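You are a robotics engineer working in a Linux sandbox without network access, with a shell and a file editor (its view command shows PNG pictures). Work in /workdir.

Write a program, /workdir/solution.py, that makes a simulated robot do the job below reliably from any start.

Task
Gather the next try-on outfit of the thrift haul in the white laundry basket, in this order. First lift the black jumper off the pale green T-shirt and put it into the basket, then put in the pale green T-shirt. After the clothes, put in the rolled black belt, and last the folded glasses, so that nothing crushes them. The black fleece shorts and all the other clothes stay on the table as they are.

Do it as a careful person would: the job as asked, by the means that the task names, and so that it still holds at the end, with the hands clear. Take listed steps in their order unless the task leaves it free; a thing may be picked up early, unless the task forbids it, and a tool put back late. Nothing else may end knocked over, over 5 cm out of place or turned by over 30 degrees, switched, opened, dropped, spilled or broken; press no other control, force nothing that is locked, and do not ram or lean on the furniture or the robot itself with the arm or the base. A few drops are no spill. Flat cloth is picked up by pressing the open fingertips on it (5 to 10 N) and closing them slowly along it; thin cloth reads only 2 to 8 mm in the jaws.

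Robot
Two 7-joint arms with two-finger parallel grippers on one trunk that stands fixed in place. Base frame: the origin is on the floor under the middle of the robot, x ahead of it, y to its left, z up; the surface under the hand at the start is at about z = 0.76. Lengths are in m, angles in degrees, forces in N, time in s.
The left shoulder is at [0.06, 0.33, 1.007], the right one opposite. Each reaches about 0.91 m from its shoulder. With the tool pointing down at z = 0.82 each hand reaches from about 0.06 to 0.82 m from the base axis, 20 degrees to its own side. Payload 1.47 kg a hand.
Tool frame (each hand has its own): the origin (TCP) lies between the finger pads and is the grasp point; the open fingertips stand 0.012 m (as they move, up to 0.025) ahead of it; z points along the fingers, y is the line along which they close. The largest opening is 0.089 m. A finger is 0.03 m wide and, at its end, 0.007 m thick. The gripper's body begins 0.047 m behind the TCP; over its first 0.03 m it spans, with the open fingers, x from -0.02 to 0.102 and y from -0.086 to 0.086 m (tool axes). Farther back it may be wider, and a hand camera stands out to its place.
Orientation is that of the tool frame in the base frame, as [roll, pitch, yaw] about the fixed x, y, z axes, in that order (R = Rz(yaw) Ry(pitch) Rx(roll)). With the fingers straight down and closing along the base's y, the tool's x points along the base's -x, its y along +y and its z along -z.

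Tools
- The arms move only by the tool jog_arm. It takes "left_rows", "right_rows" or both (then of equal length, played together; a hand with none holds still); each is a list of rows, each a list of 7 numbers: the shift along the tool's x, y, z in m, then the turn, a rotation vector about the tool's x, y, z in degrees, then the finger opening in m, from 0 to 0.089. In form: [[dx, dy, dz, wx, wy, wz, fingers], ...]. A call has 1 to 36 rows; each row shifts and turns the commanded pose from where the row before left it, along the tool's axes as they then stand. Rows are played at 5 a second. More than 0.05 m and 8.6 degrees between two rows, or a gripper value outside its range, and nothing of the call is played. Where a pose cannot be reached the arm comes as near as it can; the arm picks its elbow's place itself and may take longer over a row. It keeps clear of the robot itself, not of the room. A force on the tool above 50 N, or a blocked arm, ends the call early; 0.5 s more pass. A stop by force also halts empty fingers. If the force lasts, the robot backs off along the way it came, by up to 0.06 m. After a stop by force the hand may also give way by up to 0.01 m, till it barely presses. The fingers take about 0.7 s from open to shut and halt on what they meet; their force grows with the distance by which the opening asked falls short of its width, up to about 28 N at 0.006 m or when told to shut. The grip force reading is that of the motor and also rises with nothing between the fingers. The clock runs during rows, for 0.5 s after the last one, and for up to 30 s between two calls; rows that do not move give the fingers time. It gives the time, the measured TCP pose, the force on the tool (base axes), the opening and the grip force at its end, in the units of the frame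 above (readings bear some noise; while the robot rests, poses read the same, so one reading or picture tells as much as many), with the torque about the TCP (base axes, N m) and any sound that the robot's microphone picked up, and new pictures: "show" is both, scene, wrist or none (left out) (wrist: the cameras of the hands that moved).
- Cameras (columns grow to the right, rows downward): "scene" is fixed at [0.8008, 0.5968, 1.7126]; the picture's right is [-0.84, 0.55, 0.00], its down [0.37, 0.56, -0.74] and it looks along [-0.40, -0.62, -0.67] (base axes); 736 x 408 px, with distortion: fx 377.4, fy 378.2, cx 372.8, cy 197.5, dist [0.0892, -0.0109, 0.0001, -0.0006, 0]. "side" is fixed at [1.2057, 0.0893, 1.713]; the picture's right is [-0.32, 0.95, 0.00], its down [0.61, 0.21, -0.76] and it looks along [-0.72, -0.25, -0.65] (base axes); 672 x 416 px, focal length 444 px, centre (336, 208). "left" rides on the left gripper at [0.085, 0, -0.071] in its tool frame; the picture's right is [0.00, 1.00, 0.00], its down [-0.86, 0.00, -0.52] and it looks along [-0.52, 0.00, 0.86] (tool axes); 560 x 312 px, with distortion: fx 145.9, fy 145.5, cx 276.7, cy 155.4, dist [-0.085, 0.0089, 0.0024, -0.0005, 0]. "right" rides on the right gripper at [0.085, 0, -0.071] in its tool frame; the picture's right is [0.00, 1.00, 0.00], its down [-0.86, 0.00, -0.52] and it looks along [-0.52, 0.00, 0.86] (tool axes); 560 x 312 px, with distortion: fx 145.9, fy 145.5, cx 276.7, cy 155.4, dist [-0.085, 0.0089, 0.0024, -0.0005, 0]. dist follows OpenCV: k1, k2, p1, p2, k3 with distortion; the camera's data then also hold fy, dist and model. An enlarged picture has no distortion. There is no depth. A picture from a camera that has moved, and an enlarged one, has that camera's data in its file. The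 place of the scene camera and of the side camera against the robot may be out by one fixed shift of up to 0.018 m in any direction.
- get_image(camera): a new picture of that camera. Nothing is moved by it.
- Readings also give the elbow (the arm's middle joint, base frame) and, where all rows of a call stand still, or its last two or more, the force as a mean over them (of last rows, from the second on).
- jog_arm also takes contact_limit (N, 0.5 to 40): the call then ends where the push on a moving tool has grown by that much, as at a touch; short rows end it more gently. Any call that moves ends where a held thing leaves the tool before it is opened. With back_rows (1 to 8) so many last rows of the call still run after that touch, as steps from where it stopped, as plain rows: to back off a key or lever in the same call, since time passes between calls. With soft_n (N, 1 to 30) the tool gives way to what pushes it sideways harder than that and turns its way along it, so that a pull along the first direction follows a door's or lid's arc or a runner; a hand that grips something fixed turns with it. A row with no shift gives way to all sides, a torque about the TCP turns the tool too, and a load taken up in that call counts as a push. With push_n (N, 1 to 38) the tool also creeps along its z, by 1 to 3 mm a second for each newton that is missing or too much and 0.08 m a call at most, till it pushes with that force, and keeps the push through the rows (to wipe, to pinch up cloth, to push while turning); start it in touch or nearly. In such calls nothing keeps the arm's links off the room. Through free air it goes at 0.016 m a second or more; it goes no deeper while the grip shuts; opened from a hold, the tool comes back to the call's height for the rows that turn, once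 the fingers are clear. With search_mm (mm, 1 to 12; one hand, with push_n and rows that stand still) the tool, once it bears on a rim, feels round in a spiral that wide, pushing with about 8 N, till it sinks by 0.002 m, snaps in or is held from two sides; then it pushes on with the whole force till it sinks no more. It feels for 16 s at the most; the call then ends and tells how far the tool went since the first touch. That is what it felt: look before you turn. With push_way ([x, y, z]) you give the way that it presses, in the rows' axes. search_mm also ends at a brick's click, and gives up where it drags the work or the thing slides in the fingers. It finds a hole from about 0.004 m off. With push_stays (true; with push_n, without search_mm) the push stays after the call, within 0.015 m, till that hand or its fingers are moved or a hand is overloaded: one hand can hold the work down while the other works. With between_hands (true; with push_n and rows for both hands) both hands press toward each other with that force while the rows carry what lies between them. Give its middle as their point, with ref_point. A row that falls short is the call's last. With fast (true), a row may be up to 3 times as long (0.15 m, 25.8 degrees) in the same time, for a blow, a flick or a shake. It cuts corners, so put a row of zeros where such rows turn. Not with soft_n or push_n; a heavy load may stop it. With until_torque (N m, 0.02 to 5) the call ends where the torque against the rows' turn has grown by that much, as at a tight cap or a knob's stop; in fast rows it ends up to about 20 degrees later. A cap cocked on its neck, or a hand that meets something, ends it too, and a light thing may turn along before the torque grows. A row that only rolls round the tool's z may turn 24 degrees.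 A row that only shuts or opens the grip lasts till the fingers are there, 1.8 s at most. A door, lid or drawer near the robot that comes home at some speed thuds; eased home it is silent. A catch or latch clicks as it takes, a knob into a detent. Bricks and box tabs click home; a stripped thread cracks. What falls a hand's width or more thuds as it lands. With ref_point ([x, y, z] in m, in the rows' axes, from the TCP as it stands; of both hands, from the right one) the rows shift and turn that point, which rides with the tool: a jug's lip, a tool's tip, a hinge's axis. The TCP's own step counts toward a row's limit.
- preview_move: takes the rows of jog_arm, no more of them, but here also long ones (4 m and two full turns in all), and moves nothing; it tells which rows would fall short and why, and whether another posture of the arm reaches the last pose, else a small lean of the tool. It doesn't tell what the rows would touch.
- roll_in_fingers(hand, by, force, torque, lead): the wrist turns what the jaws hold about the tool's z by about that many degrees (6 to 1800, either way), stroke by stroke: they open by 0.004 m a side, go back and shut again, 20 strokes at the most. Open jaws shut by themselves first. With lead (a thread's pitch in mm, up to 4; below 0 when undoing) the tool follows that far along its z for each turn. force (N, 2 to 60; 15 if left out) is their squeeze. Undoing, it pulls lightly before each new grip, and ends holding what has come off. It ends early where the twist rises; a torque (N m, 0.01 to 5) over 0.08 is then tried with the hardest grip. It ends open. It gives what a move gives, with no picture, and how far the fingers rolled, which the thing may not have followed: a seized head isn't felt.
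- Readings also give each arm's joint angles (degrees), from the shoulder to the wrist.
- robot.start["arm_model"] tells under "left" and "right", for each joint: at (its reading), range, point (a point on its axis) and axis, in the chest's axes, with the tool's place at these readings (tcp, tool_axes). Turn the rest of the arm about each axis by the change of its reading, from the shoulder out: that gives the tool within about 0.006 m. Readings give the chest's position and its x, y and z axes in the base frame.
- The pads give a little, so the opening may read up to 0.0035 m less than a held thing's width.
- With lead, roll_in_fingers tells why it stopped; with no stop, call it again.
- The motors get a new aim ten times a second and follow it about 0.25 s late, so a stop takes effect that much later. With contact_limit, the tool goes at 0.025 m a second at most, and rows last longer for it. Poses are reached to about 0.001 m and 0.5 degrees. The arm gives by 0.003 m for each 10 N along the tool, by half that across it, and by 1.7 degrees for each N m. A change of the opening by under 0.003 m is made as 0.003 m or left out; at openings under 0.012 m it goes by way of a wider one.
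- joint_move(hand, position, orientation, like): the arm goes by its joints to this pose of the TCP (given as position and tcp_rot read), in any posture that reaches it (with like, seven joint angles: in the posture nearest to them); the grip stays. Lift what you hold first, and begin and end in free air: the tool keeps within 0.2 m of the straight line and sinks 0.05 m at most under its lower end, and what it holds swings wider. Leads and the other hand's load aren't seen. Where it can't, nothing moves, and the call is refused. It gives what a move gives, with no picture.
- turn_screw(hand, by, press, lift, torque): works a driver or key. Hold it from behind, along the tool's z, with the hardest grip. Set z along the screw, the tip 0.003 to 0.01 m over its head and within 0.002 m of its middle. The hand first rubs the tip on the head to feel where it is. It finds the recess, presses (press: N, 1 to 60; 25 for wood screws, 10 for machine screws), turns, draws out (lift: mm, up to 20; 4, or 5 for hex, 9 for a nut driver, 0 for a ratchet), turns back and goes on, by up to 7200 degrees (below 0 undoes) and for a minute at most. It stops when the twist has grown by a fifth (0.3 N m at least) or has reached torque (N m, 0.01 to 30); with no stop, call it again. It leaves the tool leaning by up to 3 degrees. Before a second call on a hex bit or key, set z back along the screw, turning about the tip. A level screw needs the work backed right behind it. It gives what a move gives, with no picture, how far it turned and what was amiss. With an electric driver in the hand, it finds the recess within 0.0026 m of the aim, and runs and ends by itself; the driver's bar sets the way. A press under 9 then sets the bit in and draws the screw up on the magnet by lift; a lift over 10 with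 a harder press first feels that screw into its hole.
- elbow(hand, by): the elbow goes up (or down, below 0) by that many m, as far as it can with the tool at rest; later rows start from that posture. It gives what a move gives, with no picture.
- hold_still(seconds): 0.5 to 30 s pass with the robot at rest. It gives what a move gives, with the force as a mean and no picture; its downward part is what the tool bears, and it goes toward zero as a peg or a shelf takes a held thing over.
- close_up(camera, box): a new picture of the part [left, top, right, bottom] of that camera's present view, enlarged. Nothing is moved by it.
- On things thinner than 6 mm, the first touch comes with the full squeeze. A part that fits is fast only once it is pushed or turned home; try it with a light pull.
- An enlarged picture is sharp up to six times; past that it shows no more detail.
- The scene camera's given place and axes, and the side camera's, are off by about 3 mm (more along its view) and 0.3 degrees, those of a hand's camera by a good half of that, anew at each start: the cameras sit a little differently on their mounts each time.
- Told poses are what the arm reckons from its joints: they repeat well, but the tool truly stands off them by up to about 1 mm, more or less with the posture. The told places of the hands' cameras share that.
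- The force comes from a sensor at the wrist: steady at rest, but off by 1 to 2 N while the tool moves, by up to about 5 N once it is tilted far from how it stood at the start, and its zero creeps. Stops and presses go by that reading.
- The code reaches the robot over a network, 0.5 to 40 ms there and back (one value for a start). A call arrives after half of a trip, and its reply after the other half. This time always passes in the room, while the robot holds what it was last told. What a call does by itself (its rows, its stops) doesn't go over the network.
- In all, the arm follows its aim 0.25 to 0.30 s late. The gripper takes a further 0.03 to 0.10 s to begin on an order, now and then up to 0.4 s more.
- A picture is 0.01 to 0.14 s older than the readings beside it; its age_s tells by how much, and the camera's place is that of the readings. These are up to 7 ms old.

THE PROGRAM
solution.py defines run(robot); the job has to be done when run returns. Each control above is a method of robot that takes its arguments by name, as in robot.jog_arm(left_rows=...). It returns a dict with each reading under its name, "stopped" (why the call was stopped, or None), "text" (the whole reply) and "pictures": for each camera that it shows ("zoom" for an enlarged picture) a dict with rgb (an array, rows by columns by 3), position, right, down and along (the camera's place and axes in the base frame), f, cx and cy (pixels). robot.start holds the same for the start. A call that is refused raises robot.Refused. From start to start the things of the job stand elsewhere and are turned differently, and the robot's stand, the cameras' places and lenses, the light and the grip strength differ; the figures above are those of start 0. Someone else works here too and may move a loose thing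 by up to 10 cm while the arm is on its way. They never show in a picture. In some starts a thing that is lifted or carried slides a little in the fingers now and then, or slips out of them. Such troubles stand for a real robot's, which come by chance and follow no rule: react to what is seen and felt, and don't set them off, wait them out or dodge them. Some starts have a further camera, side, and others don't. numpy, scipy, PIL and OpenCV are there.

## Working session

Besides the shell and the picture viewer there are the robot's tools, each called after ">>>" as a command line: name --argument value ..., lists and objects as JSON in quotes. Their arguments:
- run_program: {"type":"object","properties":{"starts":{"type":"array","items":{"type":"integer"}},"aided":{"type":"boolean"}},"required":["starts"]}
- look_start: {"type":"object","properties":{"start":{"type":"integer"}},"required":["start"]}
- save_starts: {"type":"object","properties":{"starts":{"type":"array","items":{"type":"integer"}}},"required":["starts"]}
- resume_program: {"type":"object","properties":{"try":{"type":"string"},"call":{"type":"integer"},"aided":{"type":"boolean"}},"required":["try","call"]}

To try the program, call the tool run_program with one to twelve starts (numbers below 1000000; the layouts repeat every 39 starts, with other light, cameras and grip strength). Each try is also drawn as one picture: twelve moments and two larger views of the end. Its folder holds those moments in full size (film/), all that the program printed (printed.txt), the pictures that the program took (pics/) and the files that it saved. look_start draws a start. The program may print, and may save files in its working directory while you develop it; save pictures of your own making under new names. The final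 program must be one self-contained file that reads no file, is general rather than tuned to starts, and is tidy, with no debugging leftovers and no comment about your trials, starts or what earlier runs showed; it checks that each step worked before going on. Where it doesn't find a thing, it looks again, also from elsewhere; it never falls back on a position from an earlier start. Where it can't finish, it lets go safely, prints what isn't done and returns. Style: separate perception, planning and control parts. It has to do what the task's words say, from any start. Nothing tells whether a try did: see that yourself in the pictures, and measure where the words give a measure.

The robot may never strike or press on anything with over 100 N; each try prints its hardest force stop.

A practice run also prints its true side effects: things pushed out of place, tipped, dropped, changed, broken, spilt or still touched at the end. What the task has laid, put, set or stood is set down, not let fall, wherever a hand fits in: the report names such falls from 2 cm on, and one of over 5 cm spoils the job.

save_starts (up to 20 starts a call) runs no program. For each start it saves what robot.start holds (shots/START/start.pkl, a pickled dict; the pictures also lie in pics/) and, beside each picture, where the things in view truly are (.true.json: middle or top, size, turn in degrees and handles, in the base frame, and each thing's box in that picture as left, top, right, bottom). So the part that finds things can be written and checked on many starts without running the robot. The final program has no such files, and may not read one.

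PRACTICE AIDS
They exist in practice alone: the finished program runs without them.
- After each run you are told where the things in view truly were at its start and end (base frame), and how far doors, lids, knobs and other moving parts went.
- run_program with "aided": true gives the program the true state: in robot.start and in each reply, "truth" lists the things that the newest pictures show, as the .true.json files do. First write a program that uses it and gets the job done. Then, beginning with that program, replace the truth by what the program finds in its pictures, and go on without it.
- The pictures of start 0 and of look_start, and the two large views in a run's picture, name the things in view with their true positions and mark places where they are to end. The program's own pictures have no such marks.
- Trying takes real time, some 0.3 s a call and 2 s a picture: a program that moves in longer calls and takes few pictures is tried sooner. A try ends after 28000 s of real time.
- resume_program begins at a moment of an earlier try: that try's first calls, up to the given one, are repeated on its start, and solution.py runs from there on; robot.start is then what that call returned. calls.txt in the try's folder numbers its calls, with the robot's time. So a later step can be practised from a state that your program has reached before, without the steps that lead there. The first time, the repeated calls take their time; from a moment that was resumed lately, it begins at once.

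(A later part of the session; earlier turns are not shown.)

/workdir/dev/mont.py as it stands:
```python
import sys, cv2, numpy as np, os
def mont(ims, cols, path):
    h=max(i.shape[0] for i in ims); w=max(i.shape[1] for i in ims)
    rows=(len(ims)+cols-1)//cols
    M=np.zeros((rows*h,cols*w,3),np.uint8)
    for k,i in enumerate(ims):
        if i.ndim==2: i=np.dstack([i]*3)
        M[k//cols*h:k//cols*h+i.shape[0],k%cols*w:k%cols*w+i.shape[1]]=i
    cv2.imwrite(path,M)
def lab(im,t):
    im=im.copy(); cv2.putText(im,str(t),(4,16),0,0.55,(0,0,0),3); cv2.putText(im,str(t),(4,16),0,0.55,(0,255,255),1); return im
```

>>> run_program --starts '[29,30,33,34,36,18,15,24,19,20,10,32]' --aided true

```text
start 29: the program ran to its end; ended at 379 s after 238 calls; force stops 0; side effects: none; picture: runs/017_start29/film.png
truly, at the start (base frame, m): black jumper middle [0.657, 0.222, 0.787], its own corners (two of the hem, then the upper outer ends) [[0.67, 0.283, 0.787], [0.651, 0.298, 0.788], [0.475, 0.315, 0.775], [0.867, 0.295, 0.767]], the middle of its top edge [0.676, 0.329, 0.789], 37% lying open; laundry basket middle [0.48, -0.302, 0.895], turned 176.0 degrees; pale green T-shirt middle [0.609, 0.28, 0.769], its own corners (two of the hem, then the upper outer ends) [[0.762, 0.218, 0.762], [0.766, 0.222, 0.763], [0.708, 0.213, 0.764], [0.705, 0.21, 0.766]], the middle of its top edge [0.725, 0.422, 0.781], 33% lying open; rolled belt middle [0.364, 0.151, 0.779], turned 87.0 degrees; folded glasses middle [0.278, 0.441, 0.781], turned 90.0 degrees
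truly, at the end (base frame, m): black jumper middle [0.445, -0.316, 0.803], its own corners (two of the hem, then the upper outer ends) [[0.499, -0.304, 0.805], [0.478, -0.293, 0.808], [0.404, -0.185, 0.766], [0.542, -0.292, 0.771]], the middle of its top edge [0.518, -0.267, 0.767], 22% lying open; laundry basket middle [0.48, -0.302, 0.895], turned 176.0 degrees; pale green T-shirt middle [0.444, -0.244, 0.855], its own corners (two of the hem, then the upper outer ends) [[0.481, -0.245, 0.796], [0.469, -0.285, 0.847], [0.383, -0.303, 0.847], [0.392, -0.337, 0.849]], the middle of its top edge [0.504, -0.405, 0.878], 22% lying open; rolled belt middle [0.314, -0.328, 0.798], turned -16.0 degrees; folded glasses middle [0.627, -0.289, 0.785], turned -128.0 degrees
All four things are in the basket.

start 30: the program ran to its end; ended at 215 s after 124 calls; force stops 0; side effects: none; picture: runs/017_start30/film.png
truly, at the start (base frame, m): black jumper middle [0.607, 0.172, 0.787], its own corners (two of the hem, then the upper outer ends) [[0.62, 0.233, 0.787], [0.601, 0.248, 0.788], [0.425, 0.265, 0.775], [0.817, 0.245, 0.767]], the middle of its top edge [0.626, 0.279, 0.789], 37% lying open; laundry basket middle [0.401, -0.346, 0.895], turned 85.0 degrees; pale green T-shirt middle [0.559, 0.23, 0.769], its own corners (two of the hem, then the upper outer ends) [[0.712, 0.168, 0.762], [0.716, 0.172, 0.763], [0.658, 0.163, 0.764], [0.655, 0.16, 0.766]], the middle of its top edge [0.675, 0.372, 0.781], 33% lying open; rolled belt middle [0.259, 0.202, 0.779], turned 72.0 degrees; folded glasses middle [0.302, 0.423, 0.781], turned -27.0 degrees
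truly, at the end (base frame, m): black jumper middle [0.396, -0.337, 0.805], its own corners (two of the hem, then the upper outer ends) [[0.441, -0.323, 0.838], [0.427, -0.306, 0.827], [0.31, -0.178, 0.774], [0.52, -0.403, 0.766]], the middle of its top edge [0.453, -0.29, 0.825], 21% lying open; laundry basket middle [0.401, -0.346, 0.895], turned 85.0 degrees; pale green T-shirt middle [0.451, -0.297, 0.829], its own corners (two of the hem, then the upper outer ends) [[0.412, -0.311, 0.865], [0.47, -0.284, 0.766], [0.407, -0.444, 0.809], [0.39, -0.304, 0.867]], the middle of its top edge [0.442, -0.443, 0.88], 24% lying open; rolled belt middle [0.395, -0.49, 0.81], turned 54.0 degrees; folded glasses middle [0.308, -0.188, 0.815], turned -115.0 degrees
All four things are in the basket.

start 33: the program ran to its end; ended at 599 s after 714 calls; force stops 0; side effects: none; picture: runs/017_start33/film.png
truly, at the start (base frame, m): black jumper middle [0.607, 0.172, 0.787], its own corners (two of the hem, then the upper outer ends) [[0.62, 0.233, 0.787], [0.601, 0.248, 0.788], [0.425, 0.265, 0.775], [0.817, 0.246, 0.767]], the middle of its top edge [0.626, 0.279, 0.789], 37% lying open; laundry basket middle [0.455, -0.321, 0.895], turned 174.0 degrees; pale green T-shirt middle [0.559, 0.23, 0.769], its own corners (two of the hem, then the upper outer ends) [[0.712, 0.168, 0.762], [0.716, 0.173, 0.763], [0.658, 0.163, 0.764], [0.655, 0.161, 0.766]], the middle of its top edge [0.675, 0.372, 0.781], 33% lying open; rolled belt middle [0.25, 0.074, 0.779], turned 175.0 degrees; folded glasses middle [0.265, 0.215, 0.781], turned 63.0 degrees
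truly, at the end (base frame, m): black jumper middle [0.435, -0.328, 0.797], its own corners (two of the hem, then the upper outer ends) [[0.472, -0.281, 0.78], [0.451, -0.273, 0.778], [0.347, -0.174, 0.797], [0.557, -0.336, 0.766]], the middle of its top edge [0.478, -0.235, 0.767], 24% lying open; laundry basket middle [0.455, -0.321, 0.895], turned 174.0 degrees; pale green T-shirt middle [0.437, -0.298, 0.86], its own corners (two of the hem, then the upper outer ends) [[0.433, -0.321, 0.845], [0.464, -0.341, 0.848], [0.514, -0.309, 0.886], [0.362, -0.311, 0.863]], the middle of its top edge [0.483, -0.332, 0.903], 22% lying open; rolled belt middle [0.433, -0.01, 0.803], turned 174.0 degrees; folded glasses middle [0.265, 0.215, 0.781], turned 63.0 degrees
Not in the basket: rolled belt, folded glasses.

start 34: the program ran to its end; ended at 212 s after 128 calls; force stops 0; side effects: none; picture: runs/017_start34/film.png
truly, at the start (base frame, m): black jumper middle [0.607, 0.222, 0.787], its own corners (two of the hem, then the upper outer ends) [[0.62, 0.283, 0.787], [0.601, 0.298, 0.788], [0.425, 0.315, 0.775], [0.817, 0.296, 0.767]], the middle of its top edge [0.626, 0.329, 0.789], 37% lying open; laundry basket middle [0.508, -0.266, 0.895], turned -179.0 degrees; pale green T-shirt middle [0.559, 0.28, 0.769], its own corners (two of the hem, then the upper outer ends) [[0.712, 0.218, 0.762], [0.716, 0.223, 0.763], [0.658, 0.213, 0.764], [0.655, 0.211, 0.766]], the middle of its top edge [0.675, 0.422, 0.781], 33% lying open; rolled belt middle [0.311, 0.197, 0.779], turned 97.0 degrees; folded glasses middle [0.31, 0.448, 0.781], turned 130.0 degrees
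truly, at the end (base frame, m): black jumper middle [0.486, -0.271, 0.797], its own corners (two of the hem, then the upper outer ends) [[0.535, -0.236, 0.778], [0.511, -0.237, 0.784], [0.427, -0.159, 0.773], [0.602, -0.228, 0.766]], the middle of its top edge [0.546, -0.218, 0.767], 23% lying open; laundry basket middle [0.508, -0.266, 0.895], turned -179.0 degrees; pale green T-shirt middle [0.506, -0.231, 0.847], its own corners (two of the hem, then the upper outer ends) [[0.506, -0.227, 0.837], [0.565, -0.202, 0.766], [0.441, -0.384, 0.883], [0.43, -0.304, 0.858]], the middle of its top edge [0.54, -0.294, 0.87], 25% lying open; rolled belt middle [0.644, -0.281, 0.798], turned 124.0 degrees; folded glasses middle [0.351, -0.303, 0.823], turned 28.0 degrees
All four things are in the basket.

start 36: the program ran to its end; ended at 256 s after 146 calls; force stops 0; side effects: none; picture: runs/017_start36/film.png
truly, at the start (base frame, m): black jumper middle [0.607, 0.172, 0.787], its own corners (two of the hem, then the upper outer ends) [[0.62, 0.233, 0.787], [0.601, 0.248, 0.788], [0.425, 0.265, 0.775], [0.817, 0.245, 0.767]], the middle of its top edge [0.626, 0.279, 0.789], 37% lying open; laundry basket middle [0.541, -0.302, 0.895], turned 176.0 degrees; pale green T-shirt middle [0.559, 0.23, 0.769], its own corners (two of the hem, then the upper outer ends) [[0.712, 0.168, 0.762], [0.716, 0.172, 0.763], [0.658, 0.163, 0.764], [0.655, 0.16, 0.766]], the middle of its top edge [0.675, 0.372, 0.781], 33% lying open; rolled belt middle [0.252, 0.12, 0.779], turned -14.0 degrees; folded glasses middle [0.281, 0.424, 0.781], turned -64.0 degrees
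truly, at the end (base frame, m): black jumper middle [0.472, -0.319, 0.799], its own corners (two of the hem, then the upper outer ends) [[0.519, -0.296, 0.775], [0.514, -0.281, 0.777], [0.464, -0.189, 0.766], [0.605, -0.292, 0.766]], the middle of its top edge [0.521, -0.258, 0.767], 23% lying open; laundry basket middle [0.541, -0.302, 0.895], turned 176.0 degrees; pale green T-shirt middle [0.498, -0.285, 0.851], its own corners (two of the hem, then the upper outer ends) [[0.477, -0.259, 0.813], [0.458, -0.323, 0.835], [0.55, -0.229, 0.829], [0.429, -0.34, 0.904]], the middle of its top edge [0.583, -0.336, 0.844], 20% lying open; rolled belt middle [0.667, -0.275, 0.783], turned -81.0 degrees; folded glasses middle [0.563, -0.197, 0.784], turned 161.0 degrees
All four things are in the basket.

start 18: the program ran to its end; ended at 218 s after 128 calls; force stops 0; side effects: none; picture: runs/017_start18/film.png
truly, at the start (base frame, m): black jumper middle [0.657, 0.172, 0.787], its own corners (two of the hem, then the upper outer ends) [[0.67, 0.233, 0.787], [0.651, 0.248, 0.788], [0.475, 0.265, 0.775], [0.867, 0.246, 0.767]], the middle of its top edge [0.676, 0.279, 0.789], 37% lying open; laundry basket middle [0.47, -0.373, 0.895], turned 104.0 degrees; pale green T-shirt middle [0.609, 0.23, 0.769], its own corners (two of the hem, then the upper outer ends) [[0.762, 0.168, 0.762], [0.766, 0.173, 0.763], [0.708, 0.163, 0.764], [0.705, 0.161, 0.766]], the middle of its top edge [0.725, 0.372, 0.781], 33% lying open; rolled belt middle [0.298, 0.105, 0.779], turned 95.0 degrees; folded glasses middle [0.328, 0.307, 0.781], turned 161.0 degrees
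truly, at the end (base frame, m): black jumper middle [0.453, -0.325, 0.799], its own corners (two of the hem, then the upper outer ends) [[0.475, -0.321, 0.801], [0.475, -0.3, 0.796], [0.443, -0.182, 0.766], [0.563, -0.294, 0.78]], the middle of its top edge [0.505, -0.277, 0.789], 23% lying open; laundry basket middle [0.47, -0.373, 0.895], turned 104.0 degrees; pale green T-shirt middle [0.506, -0.273, 0.843], its own corners (two of the hem, then the upper outer ends) [[0.473, -0.268, 0.83], [0.556, -0.381, 0.8], [0.594, -0.349, 0.838], [0.428, -0.322, 0.859]], the middle of its top edge [0.563, -0.341, 0.881], 24% lying open; rolled belt middle [0.517, -0.5, 0.797], turned 114.0 degrees; folded glasses middle [0.473, -0.366, 0.886], turned 93.0 degrees
All four things are in the basket.

start 15: the program ran to its end; ended at 273 s after 169 calls; force stops 0; side effects: none; picture: runs/017_start15/film.png
truly, at the start (base frame, m): black jumper middle [0.607, 0.172, 0.787], its own corners (two of the hem, then the upper outer ends) [[0.62, 0.233, 0.787], [0.601, 0.248, 0.788], [0.425, 0.265, 0.775], [0.817, 0.245, 0.767]], the middle of its top edge [0.626, 0.279, 0.789], 37% lying open; laundry basket middle [0.472, -0.304, 0.895], turned -7.0 degrees; pale green T-shirt middle [0.559, 0.23, 0.769], its own corners (two of the hem, then the upper outer ends) [[0.712, 0.168, 0.762], [0.716, 0.172, 0.763], [0.658, 0.163, 0.764], [0.655, 0.16, 0.766]], the middle of its top edge [0.675, 0.372, 0.781], 33% lying open; rolled belt middle [0.247, 0.11, 0.779], turned 87.0 degrees; folded glasses middle [0.514, 0.422, 0.781], turned 164.0 degrees
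truly, at the end (base frame, m): black jumper middle [0.43, -0.309, 0.797], its own corners (two of the hem, then the upper outer ends) [[0.493, -0.26, 0.782], [0.459, -0.25, 0.774], [0.38, -0.174, 0.766], [0.53, -0.305, 0.788]], the middle of its top edge [0.495, -0.219, 0.767], 23% lying open; laundry basket middle [0.472, -0.304, 0.895], turned -7.0 degrees; pale green T-shirt middle [0.497, -0.262, 0.839], its own corners (two of the hem, then the upper outer ends) [[0.42, -0.297, 0.857], [0.474, -0.206, 0.791], [0.524, -0.365, 0.815], [0.421, -0.308, 0.858]], the middle of its top edge [0.578, -0.337, 0.834], 23% lying open; rolled belt middle [0.306, -0.318, 0.807], turned 19.0 degrees; folded glasses middle [0.623, -0.292, 0.781], turned -92.0 degrees
All four things are in the basket.

start 24: the program ran to its end; ended at 252 s after 151 calls; force stops 0; side effects: none; picture: runs/017_start24/film.png
truly, at the start (base frame, m): black jumper middle [0.607, 0.222, 0.787], its own corners (two of the hem, then the upper outer ends) [[0.62, 0.283, 0.787], [0.601, 0.298, 0.788], [0.425, 0.315, 0.775], [0.817, 0.295, 0.767]], the middle of its top edge [0.626, 0.329, 0.789], 37% lying open; laundry basket middle [0.395, -0.414, 0.895], turned 84.0 degrees; pale green T-shirt middle [0.559, 0.28, 0.769], its own corners (two of the hem, then the upper outer ends) [[0.712, 0.218, 0.762], [0.716, 0.222, 0.763], [0.658, 0.213, 0.764], [0.655, 0.21, 0.766]], the middle of its top edge [0.675, 0.422, 0.781], 33% lying open; rolled belt middle [0.371, 0.01, 0.779], turned -76.0 degrees; folded glasses middle [0.325, 0.366, 0.781], turned -104.0 degrees
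truly, at the end (base frame, m): black jumper middle [0.408, -0.378, 0.795], its own corners (two of the hem, then the upper outer ends) [[0.53, -0.338, 0.767], [0.436, -0.358, 0.8], [0.387, -0.206, 0.768], [0.491, -0.439, 0.782]], the middle of its top edge [0.473, -0.353, 0.792], 23% lying open; laundry basket middle [0.395, -0.414, 0.895], turned 84.0 degrees; pale green T-shirt middle [0.456, -0.327, 0.838], its own corners (two of the hem, then the upper outer ends) [[0.452, -0.259, 0.766], [0.441, -0.357, 0.832], [0.537, -0.433, 0.815], [0.391, -0.337, 0.851]], the middle of its top edge [0.492, -0.383, 0.878], 21% lying open; rolled belt middle [0.406, -0.557, 0.798], turned 52.0 degrees; folded glasses middle [0.466, -0.214, 0.817], turned 165.0 degrees
All four things are in the basket.

start 19: the program ran to its end; ended at 215 s after 127 calls; force stops 0; side effects: none; picture: runs/017_start19/film.png
truly, at the start (base frame, m): black jumper middle [0.607, 0.172, 0.787], its own corners (two of the hem, then the upper outer ends) [[0.62, 0.233, 0.787], [0.601, 0.248, 0.788], [0.425, 0.265, 0.775], [0.817, 0.246, 0.767]], the middle of its top edge [0.626, 0.279, 0.789], 37% lying open; laundry basket middle [0.452, -0.394, 0.895], turned -78.0 degrees; pale green T-shirt middle [0.559, 0.23, 0.769], its own corners (two of the hem, then the upper outer ends) [[0.712, 0.168, 0.762], [0.716, 0.173, 0.763], [0.658, 0.163, 0.764], [0.655, 0.161, 0.766]], the middle of its top edge [0.675, 0.372, 0.781], 33% lying open; rolled belt middle [0.288, 0.017, 0.779], turned -28.0 degrees; folded glasses middle [0.25, 0.389, 0.781], turned 44.0 degrees
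truly, at the end (base frame, m): black jumper middle [0.427, -0.347, 0.797], its own corners (two of the hem, then the upper outer ends) [[0.493, -0.291, 0.785], [0.459, -0.27, 0.769], [0.352, -0.203, 0.767], [0.561, -0.364, 0.766]], the middle of its top edge [0.474, -0.271, 0.767], 24% lying open; laundry basket middle [0.452, -0.394, 0.895], turned -78.0 degrees; pale green T-shirt middle [0.481, -0.297, 0.838], its own corners (two of the hem, then the upper outer ends) [[0.425, -0.319, 0.846], [0.553, -0.285, 0.765], [0.459, -0.349, 0.862], [0.398, -0.309, 0.875]], the middle of its top edge [0.495, -0.369, 0.859], 22% lying open; rolled belt middle [0.496, -0.526, 0.79], turned -109.0 degrees; folded glasses middle [0.478, -0.353, 0.892], turned -50.0 degrees
All four things are in the basket.

start 20: the program ran to its end; ended at 248 s after 154 calls; force stops 0; side effects: none; picture: runs/017_start20/film.png
truly, at the start (base frame, m): black jumper middle [0.607, 0.172, 0.787], its own corners (two of the hem, then the upper outer ends) [[0.62, 0.233, 0.787], [0.601, 0.248, 0.788], [0.425, 0.265, 0.775], [0.817, 0.245, 0.767]], the middle of its top edge [0.626, 0.279, 0.789], 37% lying open; laundry basket middle [0.45, -0.281, 0.895], turned -7.0 degrees; pale green T-shirt middle [0.559, 0.23, 0.769], its own corners (two of the hem, then the upper outer ends) [[0.712, 0.168, 0.762], [0.716, 0.172, 0.763], [0.658, 0.163, 0.764], [0.655, 0.16, 0.766]], the middle of its top edge [0.675, 0.372, 0.781], 33% lying open; rolled belt middle [0.258, 0.123, 0.779], turned 33.0 degrees; folded glasses middle [0.309, 0.281, 0.781], turned 67.0 degrees
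truly, at the end (base frame, m): black jumper middle [0.451, -0.316, 0.796], its own corners (two of the hem, then the upper outer ends) [[0.499, -0.382, 0.769], [0.356, -0.323, 0.772], [0.451, -0.144, 0.779], [0.595, -0.369, 0.767]], the middle of its top edge [0.49, -0.254, 0.8], 23% lying open; laundry basket middle [0.45, -0.281, 0.895], turned -7.0 degrees; pale green T-shirt middle [0.484, -0.262, 0.841], its own corners (two of the hem, then the upper outer ends) [[0.381, -0.27, 0.807], [0.492, -0.196, 0.765], [0.463, -0.33, 0.85], [0.402, -0.282, 0.814]], the middle of its top edge [0.475, -0.361, 0.875], 25% lying open; rolled belt middle [0.343, -0.293, 0.81], turned 20.0 degrees; folded glasses middle [0.621, -0.247, 0.818], turned 9.0 degrees
All four things are in the basket.

start 10: the program ran to its end; ended at 250 s after 152 calls; force stops 0; side effects: none; picture: runs/017_start10/film.png
truly, at the start (base frame, m): black jumper middle [0.657, 0.222, 0.787], its own corners (two of the hem, then the upper outer ends) [[0.67, 0.283, 0.787], [0.651, 0.298, 0.788], [0.475, 0.315, 0.775], [0.867, 0.296, 0.767]], the middle of its top edge [0.676, 0.329, 0.789], 37% lying open; laundry basket middle [0.507, -0.215, 0.895], turned 7.0 degrees; pale green T-shirt middle [0.609, 0.28, 0.769], its own corners (two of the hem, then the upper outer ends) [[0.762, 0.218, 0.762], [0.766, 0.223, 0.763], [0.708, 0.213, 0.764], [0.705, 0.211, 0.766]], the middle of its top edge [0.725, 0.422, 0.781], 33% lying open; rolled belt middle [0.305, 0.182, 0.779], turned -74.0 degrees; folded glasses middle [0.393, 0.42, 0.781], turned 14.0 degrees
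truly, at the end (base frame, m): black jumper middle [0.497, -0.221, 0.804], its own corners (two of the hem, then the upper outer ends) [[0.554, -0.169, 0.82], [0.523, -0.185, 0.83], [0.438, -0.098, 0.778], [0.621, -0.227, 0.766]], the middle of its top edge [0.548, -0.167, 0.811], 21% lying open; laundry basket middle [0.507, -0.215, 0.895], turned 7.0 degrees; pale green T-shirt middle [0.535, -0.169, 0.838], its own corners (two of the hem, then the upper outer ends) [[0.477, -0.189, 0.854], [0.529, -0.15, 0.765], [0.624, -0.313, 0.81], [0.49, -0.209, 0.867]], the middle of its top edge [0.572, -0.259, 0.86], 25% lying open; rolled belt middle [0.339, -0.294, 0.783], turned -118.0 degrees; folded glasses middle [0.69, -0.173, 0.781], turned 84.0 degrees
All four things are in the basket.

start 32: the program ran to its end; ended at 242 s after 146 calls; force stops 0; side effects: none; picture: runs/017_start32/film.png
truly, at the start (base frame, m): black jumper middle [0.607, 0.072, 0.787], its own corners (two of the hem, then the upper outer ends) [[0.62, 0.133, 0.787], [0.601, 0.148, 0.788], [0.425, 0.165, 0.775], [0.817, 0.145, 0.767]], the middle of its top edge [0.626, 0.179, 0.789], 37% lying open; laundry basket middle [0.376, -0.4, 0.895], turned 85.0 degrees; pale green T-shirt middle [0.559, 0.13, 0.769], its own corners (two of the hem, then the upper outer ends) [[0.712, 0.068, 0.762], [0.716, 0.072, 0.763], [0.658, 0.063, 0.764], [0.655, 0.06, 0.766]], the middle of its top edge [0.675, 0.272, 0.781], 33% lying open; rolled belt middle [0.239, 0.007, 0.779], turned -93.0 degrees; folded glasses middle [0.385, 0.307, 0.781], turned -177.0 degrees
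truly, at the end (base frame, m): black jumper middle [0.384, -0.426, 0.806], its own corners (two of the hem, then the upper outer ends) [[0.386, -0.383, 0.797], [0.393, -0.356, 0.795], [0.253, -0.366, 0.771], [0.474, -0.367, 0.788]], the middle of its top edge [0.415, -0.347, 0.77], 20% lying open; laundry basket middle [0.376, -0.4, 0.895], turned 85.0 degrees; pale green T-shirt middle [0.374, -0.297, 0.816], its own corners (two of the hem, then the upper outer ends) [[0.364, -0.256, 0.766], [0.401, -0.298, 0.797], [0.384, -0.345, 0.812], [0.306, -0.325, 0.844]], the middle of its top edge [0.439, -0.356, 0.851], 21% lying open; rolled belt middle [0.267, -0.311, 0.823], turned -91.0 degrees; folded glasses middle [0.381, -0.565, 0.813], turned 117.0 degrees
All four things are in the basket.
```

```bash
cd /workdir; cut -c1-230 runs/017_start33/log.txt | sed -n 20,130p
```

```text
42 feel True l [0.577, 0.245, 0.785] w0.0888 F2.1 t69
43 pinch_cloth  l [0.578, 0.244, 0.794] w0.0060 F8.0 t79
44 pinch_up  l [0.578, 0.245, 0.91] w0.0048 F-0.6 t81
47 place B([0.452, -0.316] 173.8) 
52 place B([0.453, -0.317] 174.1) 
55 feel True l [0.423, -0.312, 0.892] w0.0044 F3.2 t104
56 set_jaws  l [0.423, -0.312, 0.89] w0.0888 F0.8 t106
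57 lay_in_basket  l [0.423, -0.312, 1.141] w0.0888 F0.1 t108
60 place B([0.452, -0.316] 173.8) 
61 cloth_in_basket [0.023 []] 
61 gather_garment True pale green T-shirt
63 place B([0.452, -0.316] 173.8) 
66 find_belts [S([0.27, 0.076] 174 s0.66)] T([0.25, 0.074, 0.779] 175.0 tilt 1)
66 free_places arr170 
66 small_thing Plan(right basket ([0.273, 0.075, 0.781] l0 r68)->([0.576, -0.299, 0.788] l0 r45) c0.4) 
71 find_belts [S([0.268, 0.076] 174 s0.76)] T([0.25, 0.074, 0.779] 175.0 tilt 1)
73 find_belts [S([0.301, 0.026] 170 s0.59)] T([0.283, 0.024, 0.779] 172.0 tilt 1)
73 !! home_in Moved the rolled belt lies otherwise than planned
74 set_jaws  r [0.309, 0.071, 0.836] w0.0888 F0.1 t124
75 let_go  r [0.31, 0.072, 1.139] w0.0888 F-0.2 t126
78 place B([0.452, -0.316] 173.8) 
81 find_belts [S([0.319, -0.004] 172 s0.66)] T([0.301, -0.004, 0.779] 172.0 tilt 1)
81 free_places arr161 
81 small_thing Plan(left basket ([0.322, -0.003, 0.781] l0 r70)->([0.316, -0.331, 0.788] l0 r45) c6.0) 
85 find_belts [S([0.321, -0.006] 172 s0.74)] T([0.301, -0.004, 0.779] 172.0 tilt 1)
87 find_belts [S([0.323, -0.004] 170 s0.59)] T([0.301, -0.004, 0.779] 172.0 tilt 1)
87 home_in  l [0.361, 0.007, 0.836] w0.0888 F0.2 t140
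89 feel False l [0.363, 0.009, 0.781] w0.0888 F0.0 t143
90 set_jaws  l [0.363, 0.01, 0.781] w0.0620 F0.5 t145
91 set_jaws  l [0.363, 0.009, 0.781] w0.0888 F0.0 t146
93 set_jaws  l [0.322, -0.004, 0.781] w0.0884 F0.8 t149
93 grip  l [0.322, -0.004, 0.781] w0.0884 F0.8 t149
94 pick_up  l [0.323, -0.004, 0.851] w0.0884 F-1.7 t150
96 STOPPED stopped in row 4 (left hand): the held thing left the tool; the commanded pose is now the measured one
97 !! set_down Slipped the left hand is empty
98 set_jaws  l [0.46, 0.02, 0.972] w0.0888 F-0.5 t157
99 let_go  l [0.459, 0.02, 1.139] w0.0888 F-0.4 t158
102 place B([0.452, -0.316] 173.8) 
105 find_belts [] T([0.433, -0.01, 0.803] 174.0 tilt 90)
107 place B([0.452, -0.316] 173.8) 
110 find_belts [] T([0.433, -0.01, 0.803] 174.0 tilt 90)
114 place B([0.452, -0.316] 173.8) 
117 find_belts [] T([0.433, -0.01, 0.803] 174.0 tilt 90)
119 place B([0.452, -0.316] 173.8) 
122 find_belts [] T([0.433, -0.01, 0.803] 174.0 tilt 90)
125 place B([0.452, -0.316] 173.8) 
128 find_belts [] T([0.433, -0.01, 0.803] 174.0 tilt 90)
131 place B([0.452, -0.316] 173.8) 
134 find_belts [S([0.436, -0.004] 54 s0.10 EDGE)] T([0.433, -0.01, 0.803] 174.0 tilt 90)
134 free_places arr118 
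134 small_thing Plan(left basket ([0.436, -0.004, 0.805] l0 r96)->([0.316, -0.331, 0.812] l0 r96) c0.9) 
138 find_belts [] T([0.433, -0.01, 0.803] 174.0 tilt 90)
138 !! home_in Missing the rolled belt is not under the hand
139 set_jaws  l [0.436, -0.003, 0.97] w0.0888 F-0.3 t185
140 let_go  l [0.435, -0.004, 1.139] w0.0888 F-0.7 t187
143 place B([0.452, -0.316] 173.8) 
146 find_belts [] T([0.433, -0.01, 0.803] 174.0 tilt 90)
148 place B([0.452, -0.316] 173.8) 
151 find_belts [] T([0.433, -0.01, 0.803] 174.0 tilt 90)
155 place B([0.452, -0.316] 173.8) 
158 find_belts [] T([0.433, -0.01, 0.803] 174.0 tilt 90)
160 place B([0.452, -0.316] 173.9) 
163 find_belts [] T([0.433, -0.01, 0.803] 174.0 tilt 90)
166 place B([0.452, -0.316] 173.8) 
169 find_belts [] T([0.433, -0.01, 0.803] 174.0 tilt 90)
172 place B([0.452, -0.316] 173.8) 
175 find_belts [] T([0.433, -0.01, 0.803] 174.0 tilt 90)
179 place B([0.452, -0.316] 173.8) 
182 find_belts [] T([0.433, -0.01, 0.803] 174.0 tilt 90)
184 place B([0.452, -0.315] 173.7) 
187 find_belts [] T([0.433, -0.01, 0.803] 174.0 tilt 90)
191 place B([0.452, -0.316] 173.8) 
194 find_belts [] T([0.433, -0.01, 0.803] 174.0 tilt 90)
196 place B([0.452, -0.316] 173.8) 
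199 find_belts [] T([0.433, -0.01, 0.803] 174.0 tilt 90)
203 place B([0.452, -0.316] 173.8) 
206 find_belts [] T([0.433, -0.01, 0.803] 174.0 tilt 90)
208 place B([0.452, -0.316] 173.8) 
211 find_belts [] T([0.433, -0.01, 0.803] 174.0 tilt 90)
214 place B([0.452, -0.316] 173.8) 
217 find_belts [] T([0.433, -0.01, 0.803] 174.0 tilt 90)
220 place B([0.452, -0.316] 173.8) 
223 find_belts [S([0.436, -0.004] 54 s0.10 EDGE)] T([0.433, -0.01, 0.803] 174.0 tilt 90)
223 free_places arr115 
223 small_thing Plan(left basket ([0.436, -0.004, 0.805] l0 r-84)->([0.316, -0.331, 0.812] l0 r45) c2.1) 
227 find_belts [] T([0.433, -0.01, 0.803] 174.0 tilt 90)
227 !! home_in Missing the rolled belt is not under the hand
228 set_jaws  l [0.436, -0.004, 0.97] w0.0888 F0.0 t249
229 let_go  l [0.436, -0.004, 1.141] w0.0888 F-0.4 t251
232 place B([0.452, -0.316] 173.8) 
235 find_belts [] T([0.433, -0.01, 0.803] 174.0 tilt 90)
237 place B([0.452, -0.316] 173.8) 
240 find_belts [] T([0.433, -0.01, 0.803] 174.0 tilt 90)
244 place B([0.452, -0.316] 173.8) 
247 find_belts [] T([0.433, -0.01, 0.803] 174.0 tilt 90)
249 place B([0.452, -0.316] 173.9) 
252 find_belts [] T([0.433, -0.01, 0.803] 174.0 tilt 90)
255 place B([0.452, -0.316] 173.8) 
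258 find_belts [] T([0.433, -0.01, 0.803] 174.0 tilt 90)
261 place B([0.452, -0.316] 173.8) 
264 find_belts [S([0.436, -0.005] 58 s0.10 EDGE)] T([0.433, -0.01, 0.803] 174.0 tilt 90)
264 free_places arr119 
264 small_thing Plan(left basket ([0.436, -0.005, 0.805] l0 r99)->([0.316, -0.331, 0.812] l0 r99) c2.9) 
268 find_belts [] T([0.433, -0.01, 0.803] 174.0 tilt 90)
268 !! home_in Missing the rolled belt is not under the hand
269 set_jaws  l [0.435, -0.005, 0.97] w0.0888 F0.1 t278
270 let_go  l [0.437, -0.005, 1.139] w0.0888 F-0.7 t280
273 place B([0.452, -0.316] 173.8) 
276 find_belts [] T([0.433, -0.01, 0.803] 174.0 tilt 90)
278 place B([0.452, -0.316] 173.8) 
281 find_belts [] T([0.433, -0.01, 0.803] 174.0 tilt 90)
```

View /workdir/runs/017_start33/film.png

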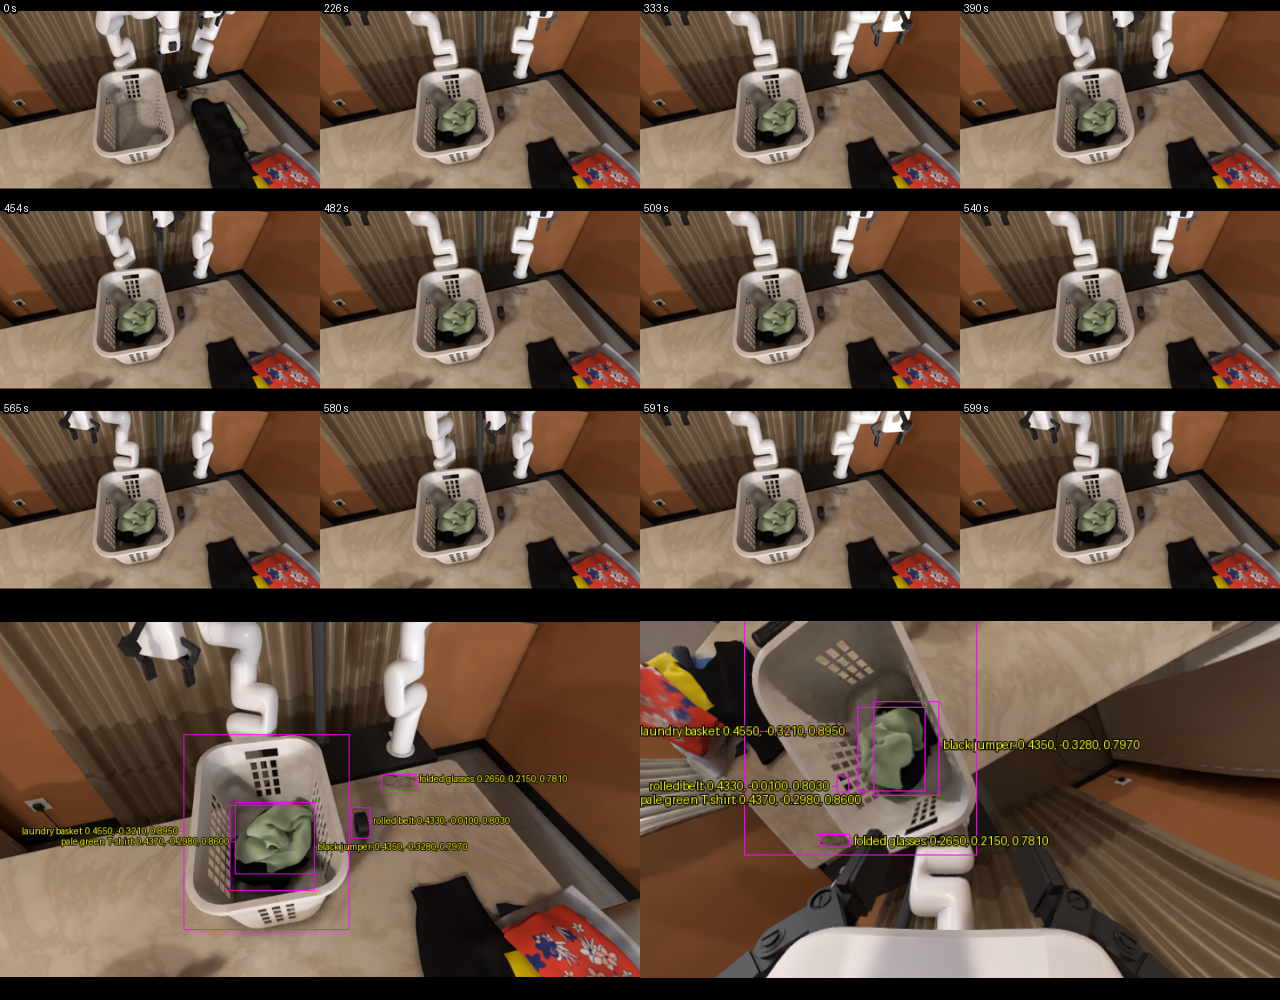

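```bash
cd /workdir && ls runs/017_start33/pics | sed -n 40,110p | tr '\n' ' '; cat dev/pp.py; cat dev/lib.py; cat dev/cache.py
```

```text
060_scene.png 066_scene.json 066_scene.png 076_scene.json 076_scene.png 077_left.json 077_left.png 079_scene.json 079_scene.png 080_left.json 080_left.png 081_zoom.json 081_zoom.png 082_zoom.json 082_zoom.png 087_right.json 087_right.png 088_zoom.json 088_zoom.png 090_right.json 090_right.png 096_scene.json 096_scene.png 097_left.json 097_left.png 098_zoom.json 098_zoom.png 099_zoom.json 099_zoom.png 102_left.json 102_left.png 103_zoom.json 103_zoom.png 106_left.json 106_left.png 123_scene.json 123_scene.png 124_left.json 124_left.png 125_zoom.json 125_zoom.png 126_zoom.json 126_zoom.png 128_scene.json 128_scene.png 129_left.json 129_left.png 130_zoom.json 130_zoom.png 131_zoom.json 131_zoom.png 135_scene.json 135_scene.png 136_right.json 136_right.png 137_zoom.json 137_zoom.png 138_zoom.json 138_zoom.png 140_scene.json 140_scene.png 141_right.json 141_right.png 142_zoom.json 142_zoom.png 143_zoom.json 143_zoom.png 146_scene.json 146_scene.png 147_left.json 147_left.png """pp.py cols width RUN:n ... -> out/a.png : the pictures of calls n (my numbering)"""
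import sys; sys.path.insert(0,'/workdir/dev')
from lib import *
ims=[]; w=int(sys.argv[2])
for a in sys.argv[3:]:
    r,ns=a.split(':'); E,M=run_views('/workdir/runs/'+r.replace('_','_start'))
    for n in ns.split(','):
        for e in E:
            if e[0]==int(n):
                im=cv2.imread(e[2]); ims.append(lab(cv2.resize(im,(w,int(w*im.shape[0]/im.shape[1])),interpolation=cv2.INTER_AREA),f'{r}:{n} {e[1]}'))
mont(ims,int(sys.argv[1]),'/workdir/out/a.png')
import glob, pickle, json, sys, os
sys.path.insert(0,'/workdir/dev')
from mont import *
for f in sorted(glob.glob('/workdir/src/*.py')): exec(compile(open(f).read(), f, 'exec'))
STARTS=[i for i in range(40) if i!=31]
def shot(i): return pickle.load(open(f'/workdir/shots/{i}/start.pkl','rb'))
def truth(i):
    th={}
    for f in glob.glob(f'/workdir/shots/{i}/pics/*.true.json'):
        for t in json.load(open(f))['things']: th[t['name']]=t
    return th
def load_pic(path):
    d=json.load(open(path[:-4]+'.json')); d['rgb']=cv2.imread(path)[...,::-1].copy(); return d
def mkview(pic, cam, rd, models):
    v=View(pic, cam in HANDS)
    for h in HANDS:
        m=models[h]; c=m.spheres(np.array(rd[h+'_joint angles']))[0]; k=(m.sphere_link<(5 if h==cam else 9))
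        v.hide_spheres(c[k], m.sphere_radius[k]+0.008)
        if h==cam: v.hide_gripper(np.array(rd[h+'_position']), Rotation.from_euler('xyz',rd[h+'_tcp_rot'],degrees=True).as_matrix(), rd[h+'_opening'])
    return v
def start_views(i):
    s=shot(i); models={h:ArmModel(h,s) for h in HANDS}
    return {c:mkview(p,c,s,models) for c,p in s['pictures'].items()}
def u8(a): return np.clip(a,0,255).astype('u1')
def show_map(ch, img=None):
    im=u8(ch.rgb[...,::-1]*(0.4+0.6*ch.seen[...,None])) if img is None else u8(img)
    return np.ascontiguousarray(im[::-1,::-1])
def cell(ch,p): n=ch.xy.shape[0]-1; c=(np.asarray(p)[:2]-ch.xy[0,0])/ch.pitch; return (int(round(n-c[1])),int(round(n-c[0])))
def tb(T): b=T['laundry basket']; return Basket(np.array(b['centre'][:2]),b['yaw'])
def ring(t): return np.array(t['centre'][:2])-.018*heading(t['yaw'])
def run_views(rd):
    """[(n, camera, path, reading)] for every picture of a run, and the models"""
    i=int(rd.rstrip('/').split('start')[-1])%39; s=shot(i); M={h:ArmModel(h,s) for h in HANDS}
    files=[f for f in sorted(glob.glob(rd+'/pics/*.png')) if not os.path.basename(f).startswith('000')]
    calls=[json.loads(l) for l in open(rd+'/calls.jsonl')]
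    last=s
    for c in calls:
        if 'left_position' in c: last=dict(c)
        else: c.update({k:v for k,v in last.items() if k.startswith(('left_','right_'))})
    calls=[c for c in calls if c['tool'] in('get_image','close_up')]
    return [(c['n'],c['args']['camera'],f,c) for c,f in zip(calls,files)], M
def view_of(e,M): return mkview(load_pic(e[2]),e[1],e[3],M)
def first_views(rd,M):
    s=shot(int(rd.rstrip('/').split('start')[-1])%39)
    return {c:mkview(load_pic(f'{rd}/pics/000_{c}.png'),c,s,M) for c in ('left','right','scene','side') if os.path.exists(f'{rd}/pics/000_{c}.png')}
"""cache.py : pickles views of all glasses / belts cases"""
import sys; sys.path.insert(0,'/workdir/dev')
from cases import *
def pack(v): return dict(rgb=v.rgb.astype('u1'),free=np.packbits(v.free),position=v.position,right=v.axes[0],down=v.axes[1],along=v.axes[2],f=v.focal[0],fy=v.focal[1],cx=v.centre[0],cy=v.centre[1],dist=v.dist)
def unpack(d):
    v=View(d); v.free=np.unpackbits(d['free'])[:v.free.size].reshape(v.free.shape); return v
def load(kind):
    C=pickle.load(open(f'/tmp/{kind}.pkl','rb'))
    for c in C: c['B']=Basket(*c['B'])
    return C
def vs(c): return [unpack(d) for d in c['views']]
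if __name__=='__main__':
    for kind in ('glasses','belts'):
        out=[]
        for c in cases(kind):
            ce,h=area_of(c)
            out.append(dict(id=c['id'],stage=c['stage'],own=c['own'],hand=c['hand'],t=c['t'],B=(c['B'].centre,c['B'].yaw),centre=ce,half=h,views=[pack(v) for v in views_of(c)]))
        pickle.dump(out,open(f'/tmp/{kind}.pkl','wb')); print(kind,len(out))
```

```bash
cd /workdir && python dev/pp.py 3 520 017_33:103,104,105,108,109,110,132,133,134,137,138,116
```

```text
(no output)
```

View /workdir/out/a.png

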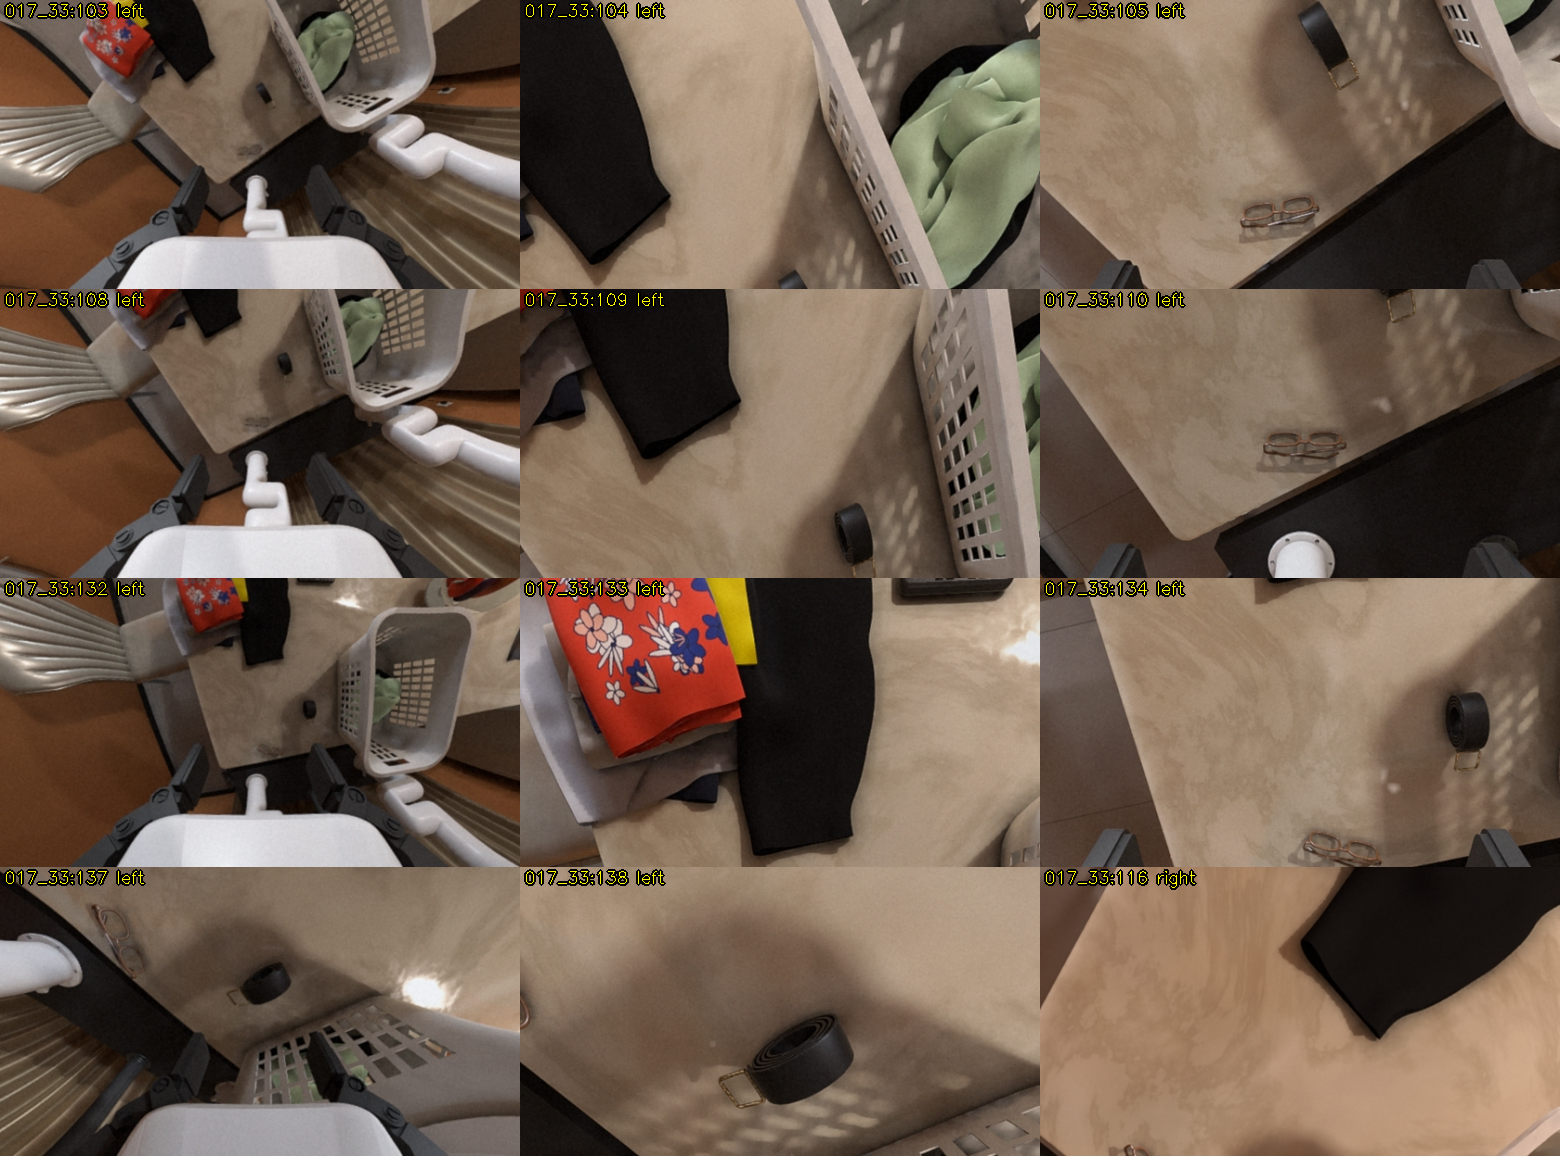

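```bash
cd /workdir && cat dev/grips.py; python dev/grips.py runs/017_* | cut -c1-200; python dev/gaps.py runs/017_* | cut -c1-160
```

```text
"""grips.py RUNDIRS : geometry of each grip on belt / glasses and what came of it"""
import sys,re; sys.path.insert(0,'/workdir/dev')
from lib import *
for rd in sys.argv[1:]:
    calls={}; T={}
    for l in open(rd+'/calls.jsonl'):
        d=json.loads(l)
        for t in d.get('truth',[]): T[t['name']]=t
        d['T']=dict(T); calls[d['n']]=d
    L=open(rd+'/log.txt').read().split('\n'); out=[]
    for i,l in enumerate(L):
        m=re.match(r'(\d+) grip\s+([lr]) ',l)
        if not m: continue
        d=calls[int(m.group(1))]; h={'l':'left','r':'right'}[m.group(2)]; p=np.array(d[h+'_position']); w=d[h+'_opening']
        t=d['T']['rolled belt' if w>.074 else 'folded glasses']; c=ring(t) if w>.074 else np.array(t['centre'][:2])
        ask=wrapped(d[h+'_tcp_rot'][2]-t['yaw'],180)
        end=next((x for x in L[i:] if re.match(r'\d+ (!!|set_down)',x)),'')
        out.append('%s%s a%+.0f k%+.0f w%.1f z%.0f %s'%('B' if w>.074 else 'G',h[0],1000*(p[:2]-c)@heading(t['yaw']),ask,1000*w,1000*(p[2]-.76),'SLIP' if 'Slipped' in end else 'ok' if '!!' not in end else 'trouble'))
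    print(rd[5:].replace('start',''),' | '.join(out))
017_10 Br a+1 k-0 w85.6 z22 ok | Gl a-3 k-0 w43.9 z31 ok | Gr a-7 k+0 w45.6 z32 ok
017_15 Bl a-4 k-0 w85.5 z21 SLIP | Bl a-3 k+0 w85.5 z21 ok | Gl a+3 k-0 w45.9 z30 ok | Gr a+7 k-0 w45.6 z30 ok
017_18 Br a-0 k+1 w85.9 z21 ok | Gr a-0 k+0 w40.1 z29 ok
017_19 Br a-8 k+0 w85.7 z21 ok | Gr a-1 k+1 w46.1 z33 ok
017_20 Bl a-11 k+2 w86.1 z21 ok | Gr a-3 k+1 w45.6 z32 ok
017_24 Bl a-4 k-0 w85.7 z22 ok | Br a-2 k+0 w85.7 z22 ok | Gr a+3 k-2 w45.1 z33 ok
017_29 Br a-5 k+0 w85.6 z21 SLIP | Br a-4 k-3 w86.7 z21 SLIP | Br a-4 k+0 w85.6 z21 SLIP | Bl a-4 k+0 w86.1 z22 ok | Gl a-3 k+0 w44.7 z30 ok | Gr a+7 k+0 w46.4 z30 ok
017_30 Br a-3 k+0 w85.6 z21 ok | Gl a+1 k-0 w46.4 z30 ok
017_32 Bl a-6 k-0 w85.6 z21 ok | Gl a+2 k+0 w44.8 z30 ok | Gr a+4 k-0 w44.4 z31 ok
017_33 Bl a-6 k+28 w88.4 z21 SLIP
017_34 Br a-0 k-1 w85.6 z22 ok | Gl a-3 k-0 w45.1 z31 ok
017_36 Br a-6 k-1 w86.1 z21 ok | Gl a+1 k-0 w46.4 z30 ok | Gr a+4 k+0 w44.8 z30 ok
runs/017_start10
runs/017_start15
runs/017_start18
runs/017_start19
runs/017_start20
runs/017_start24
runs/017_start29
  n183 jog_arm left gap 0.010 end 0.010 [0.2941, -0.3184, 0.816] [69.0, 53.0, 2.0, 62.0, -2.0, 63.0, 61.0]
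runs/017_start30
runs/017_start32
runs/017_start33
runs/017_start34
runs/017_start36
```

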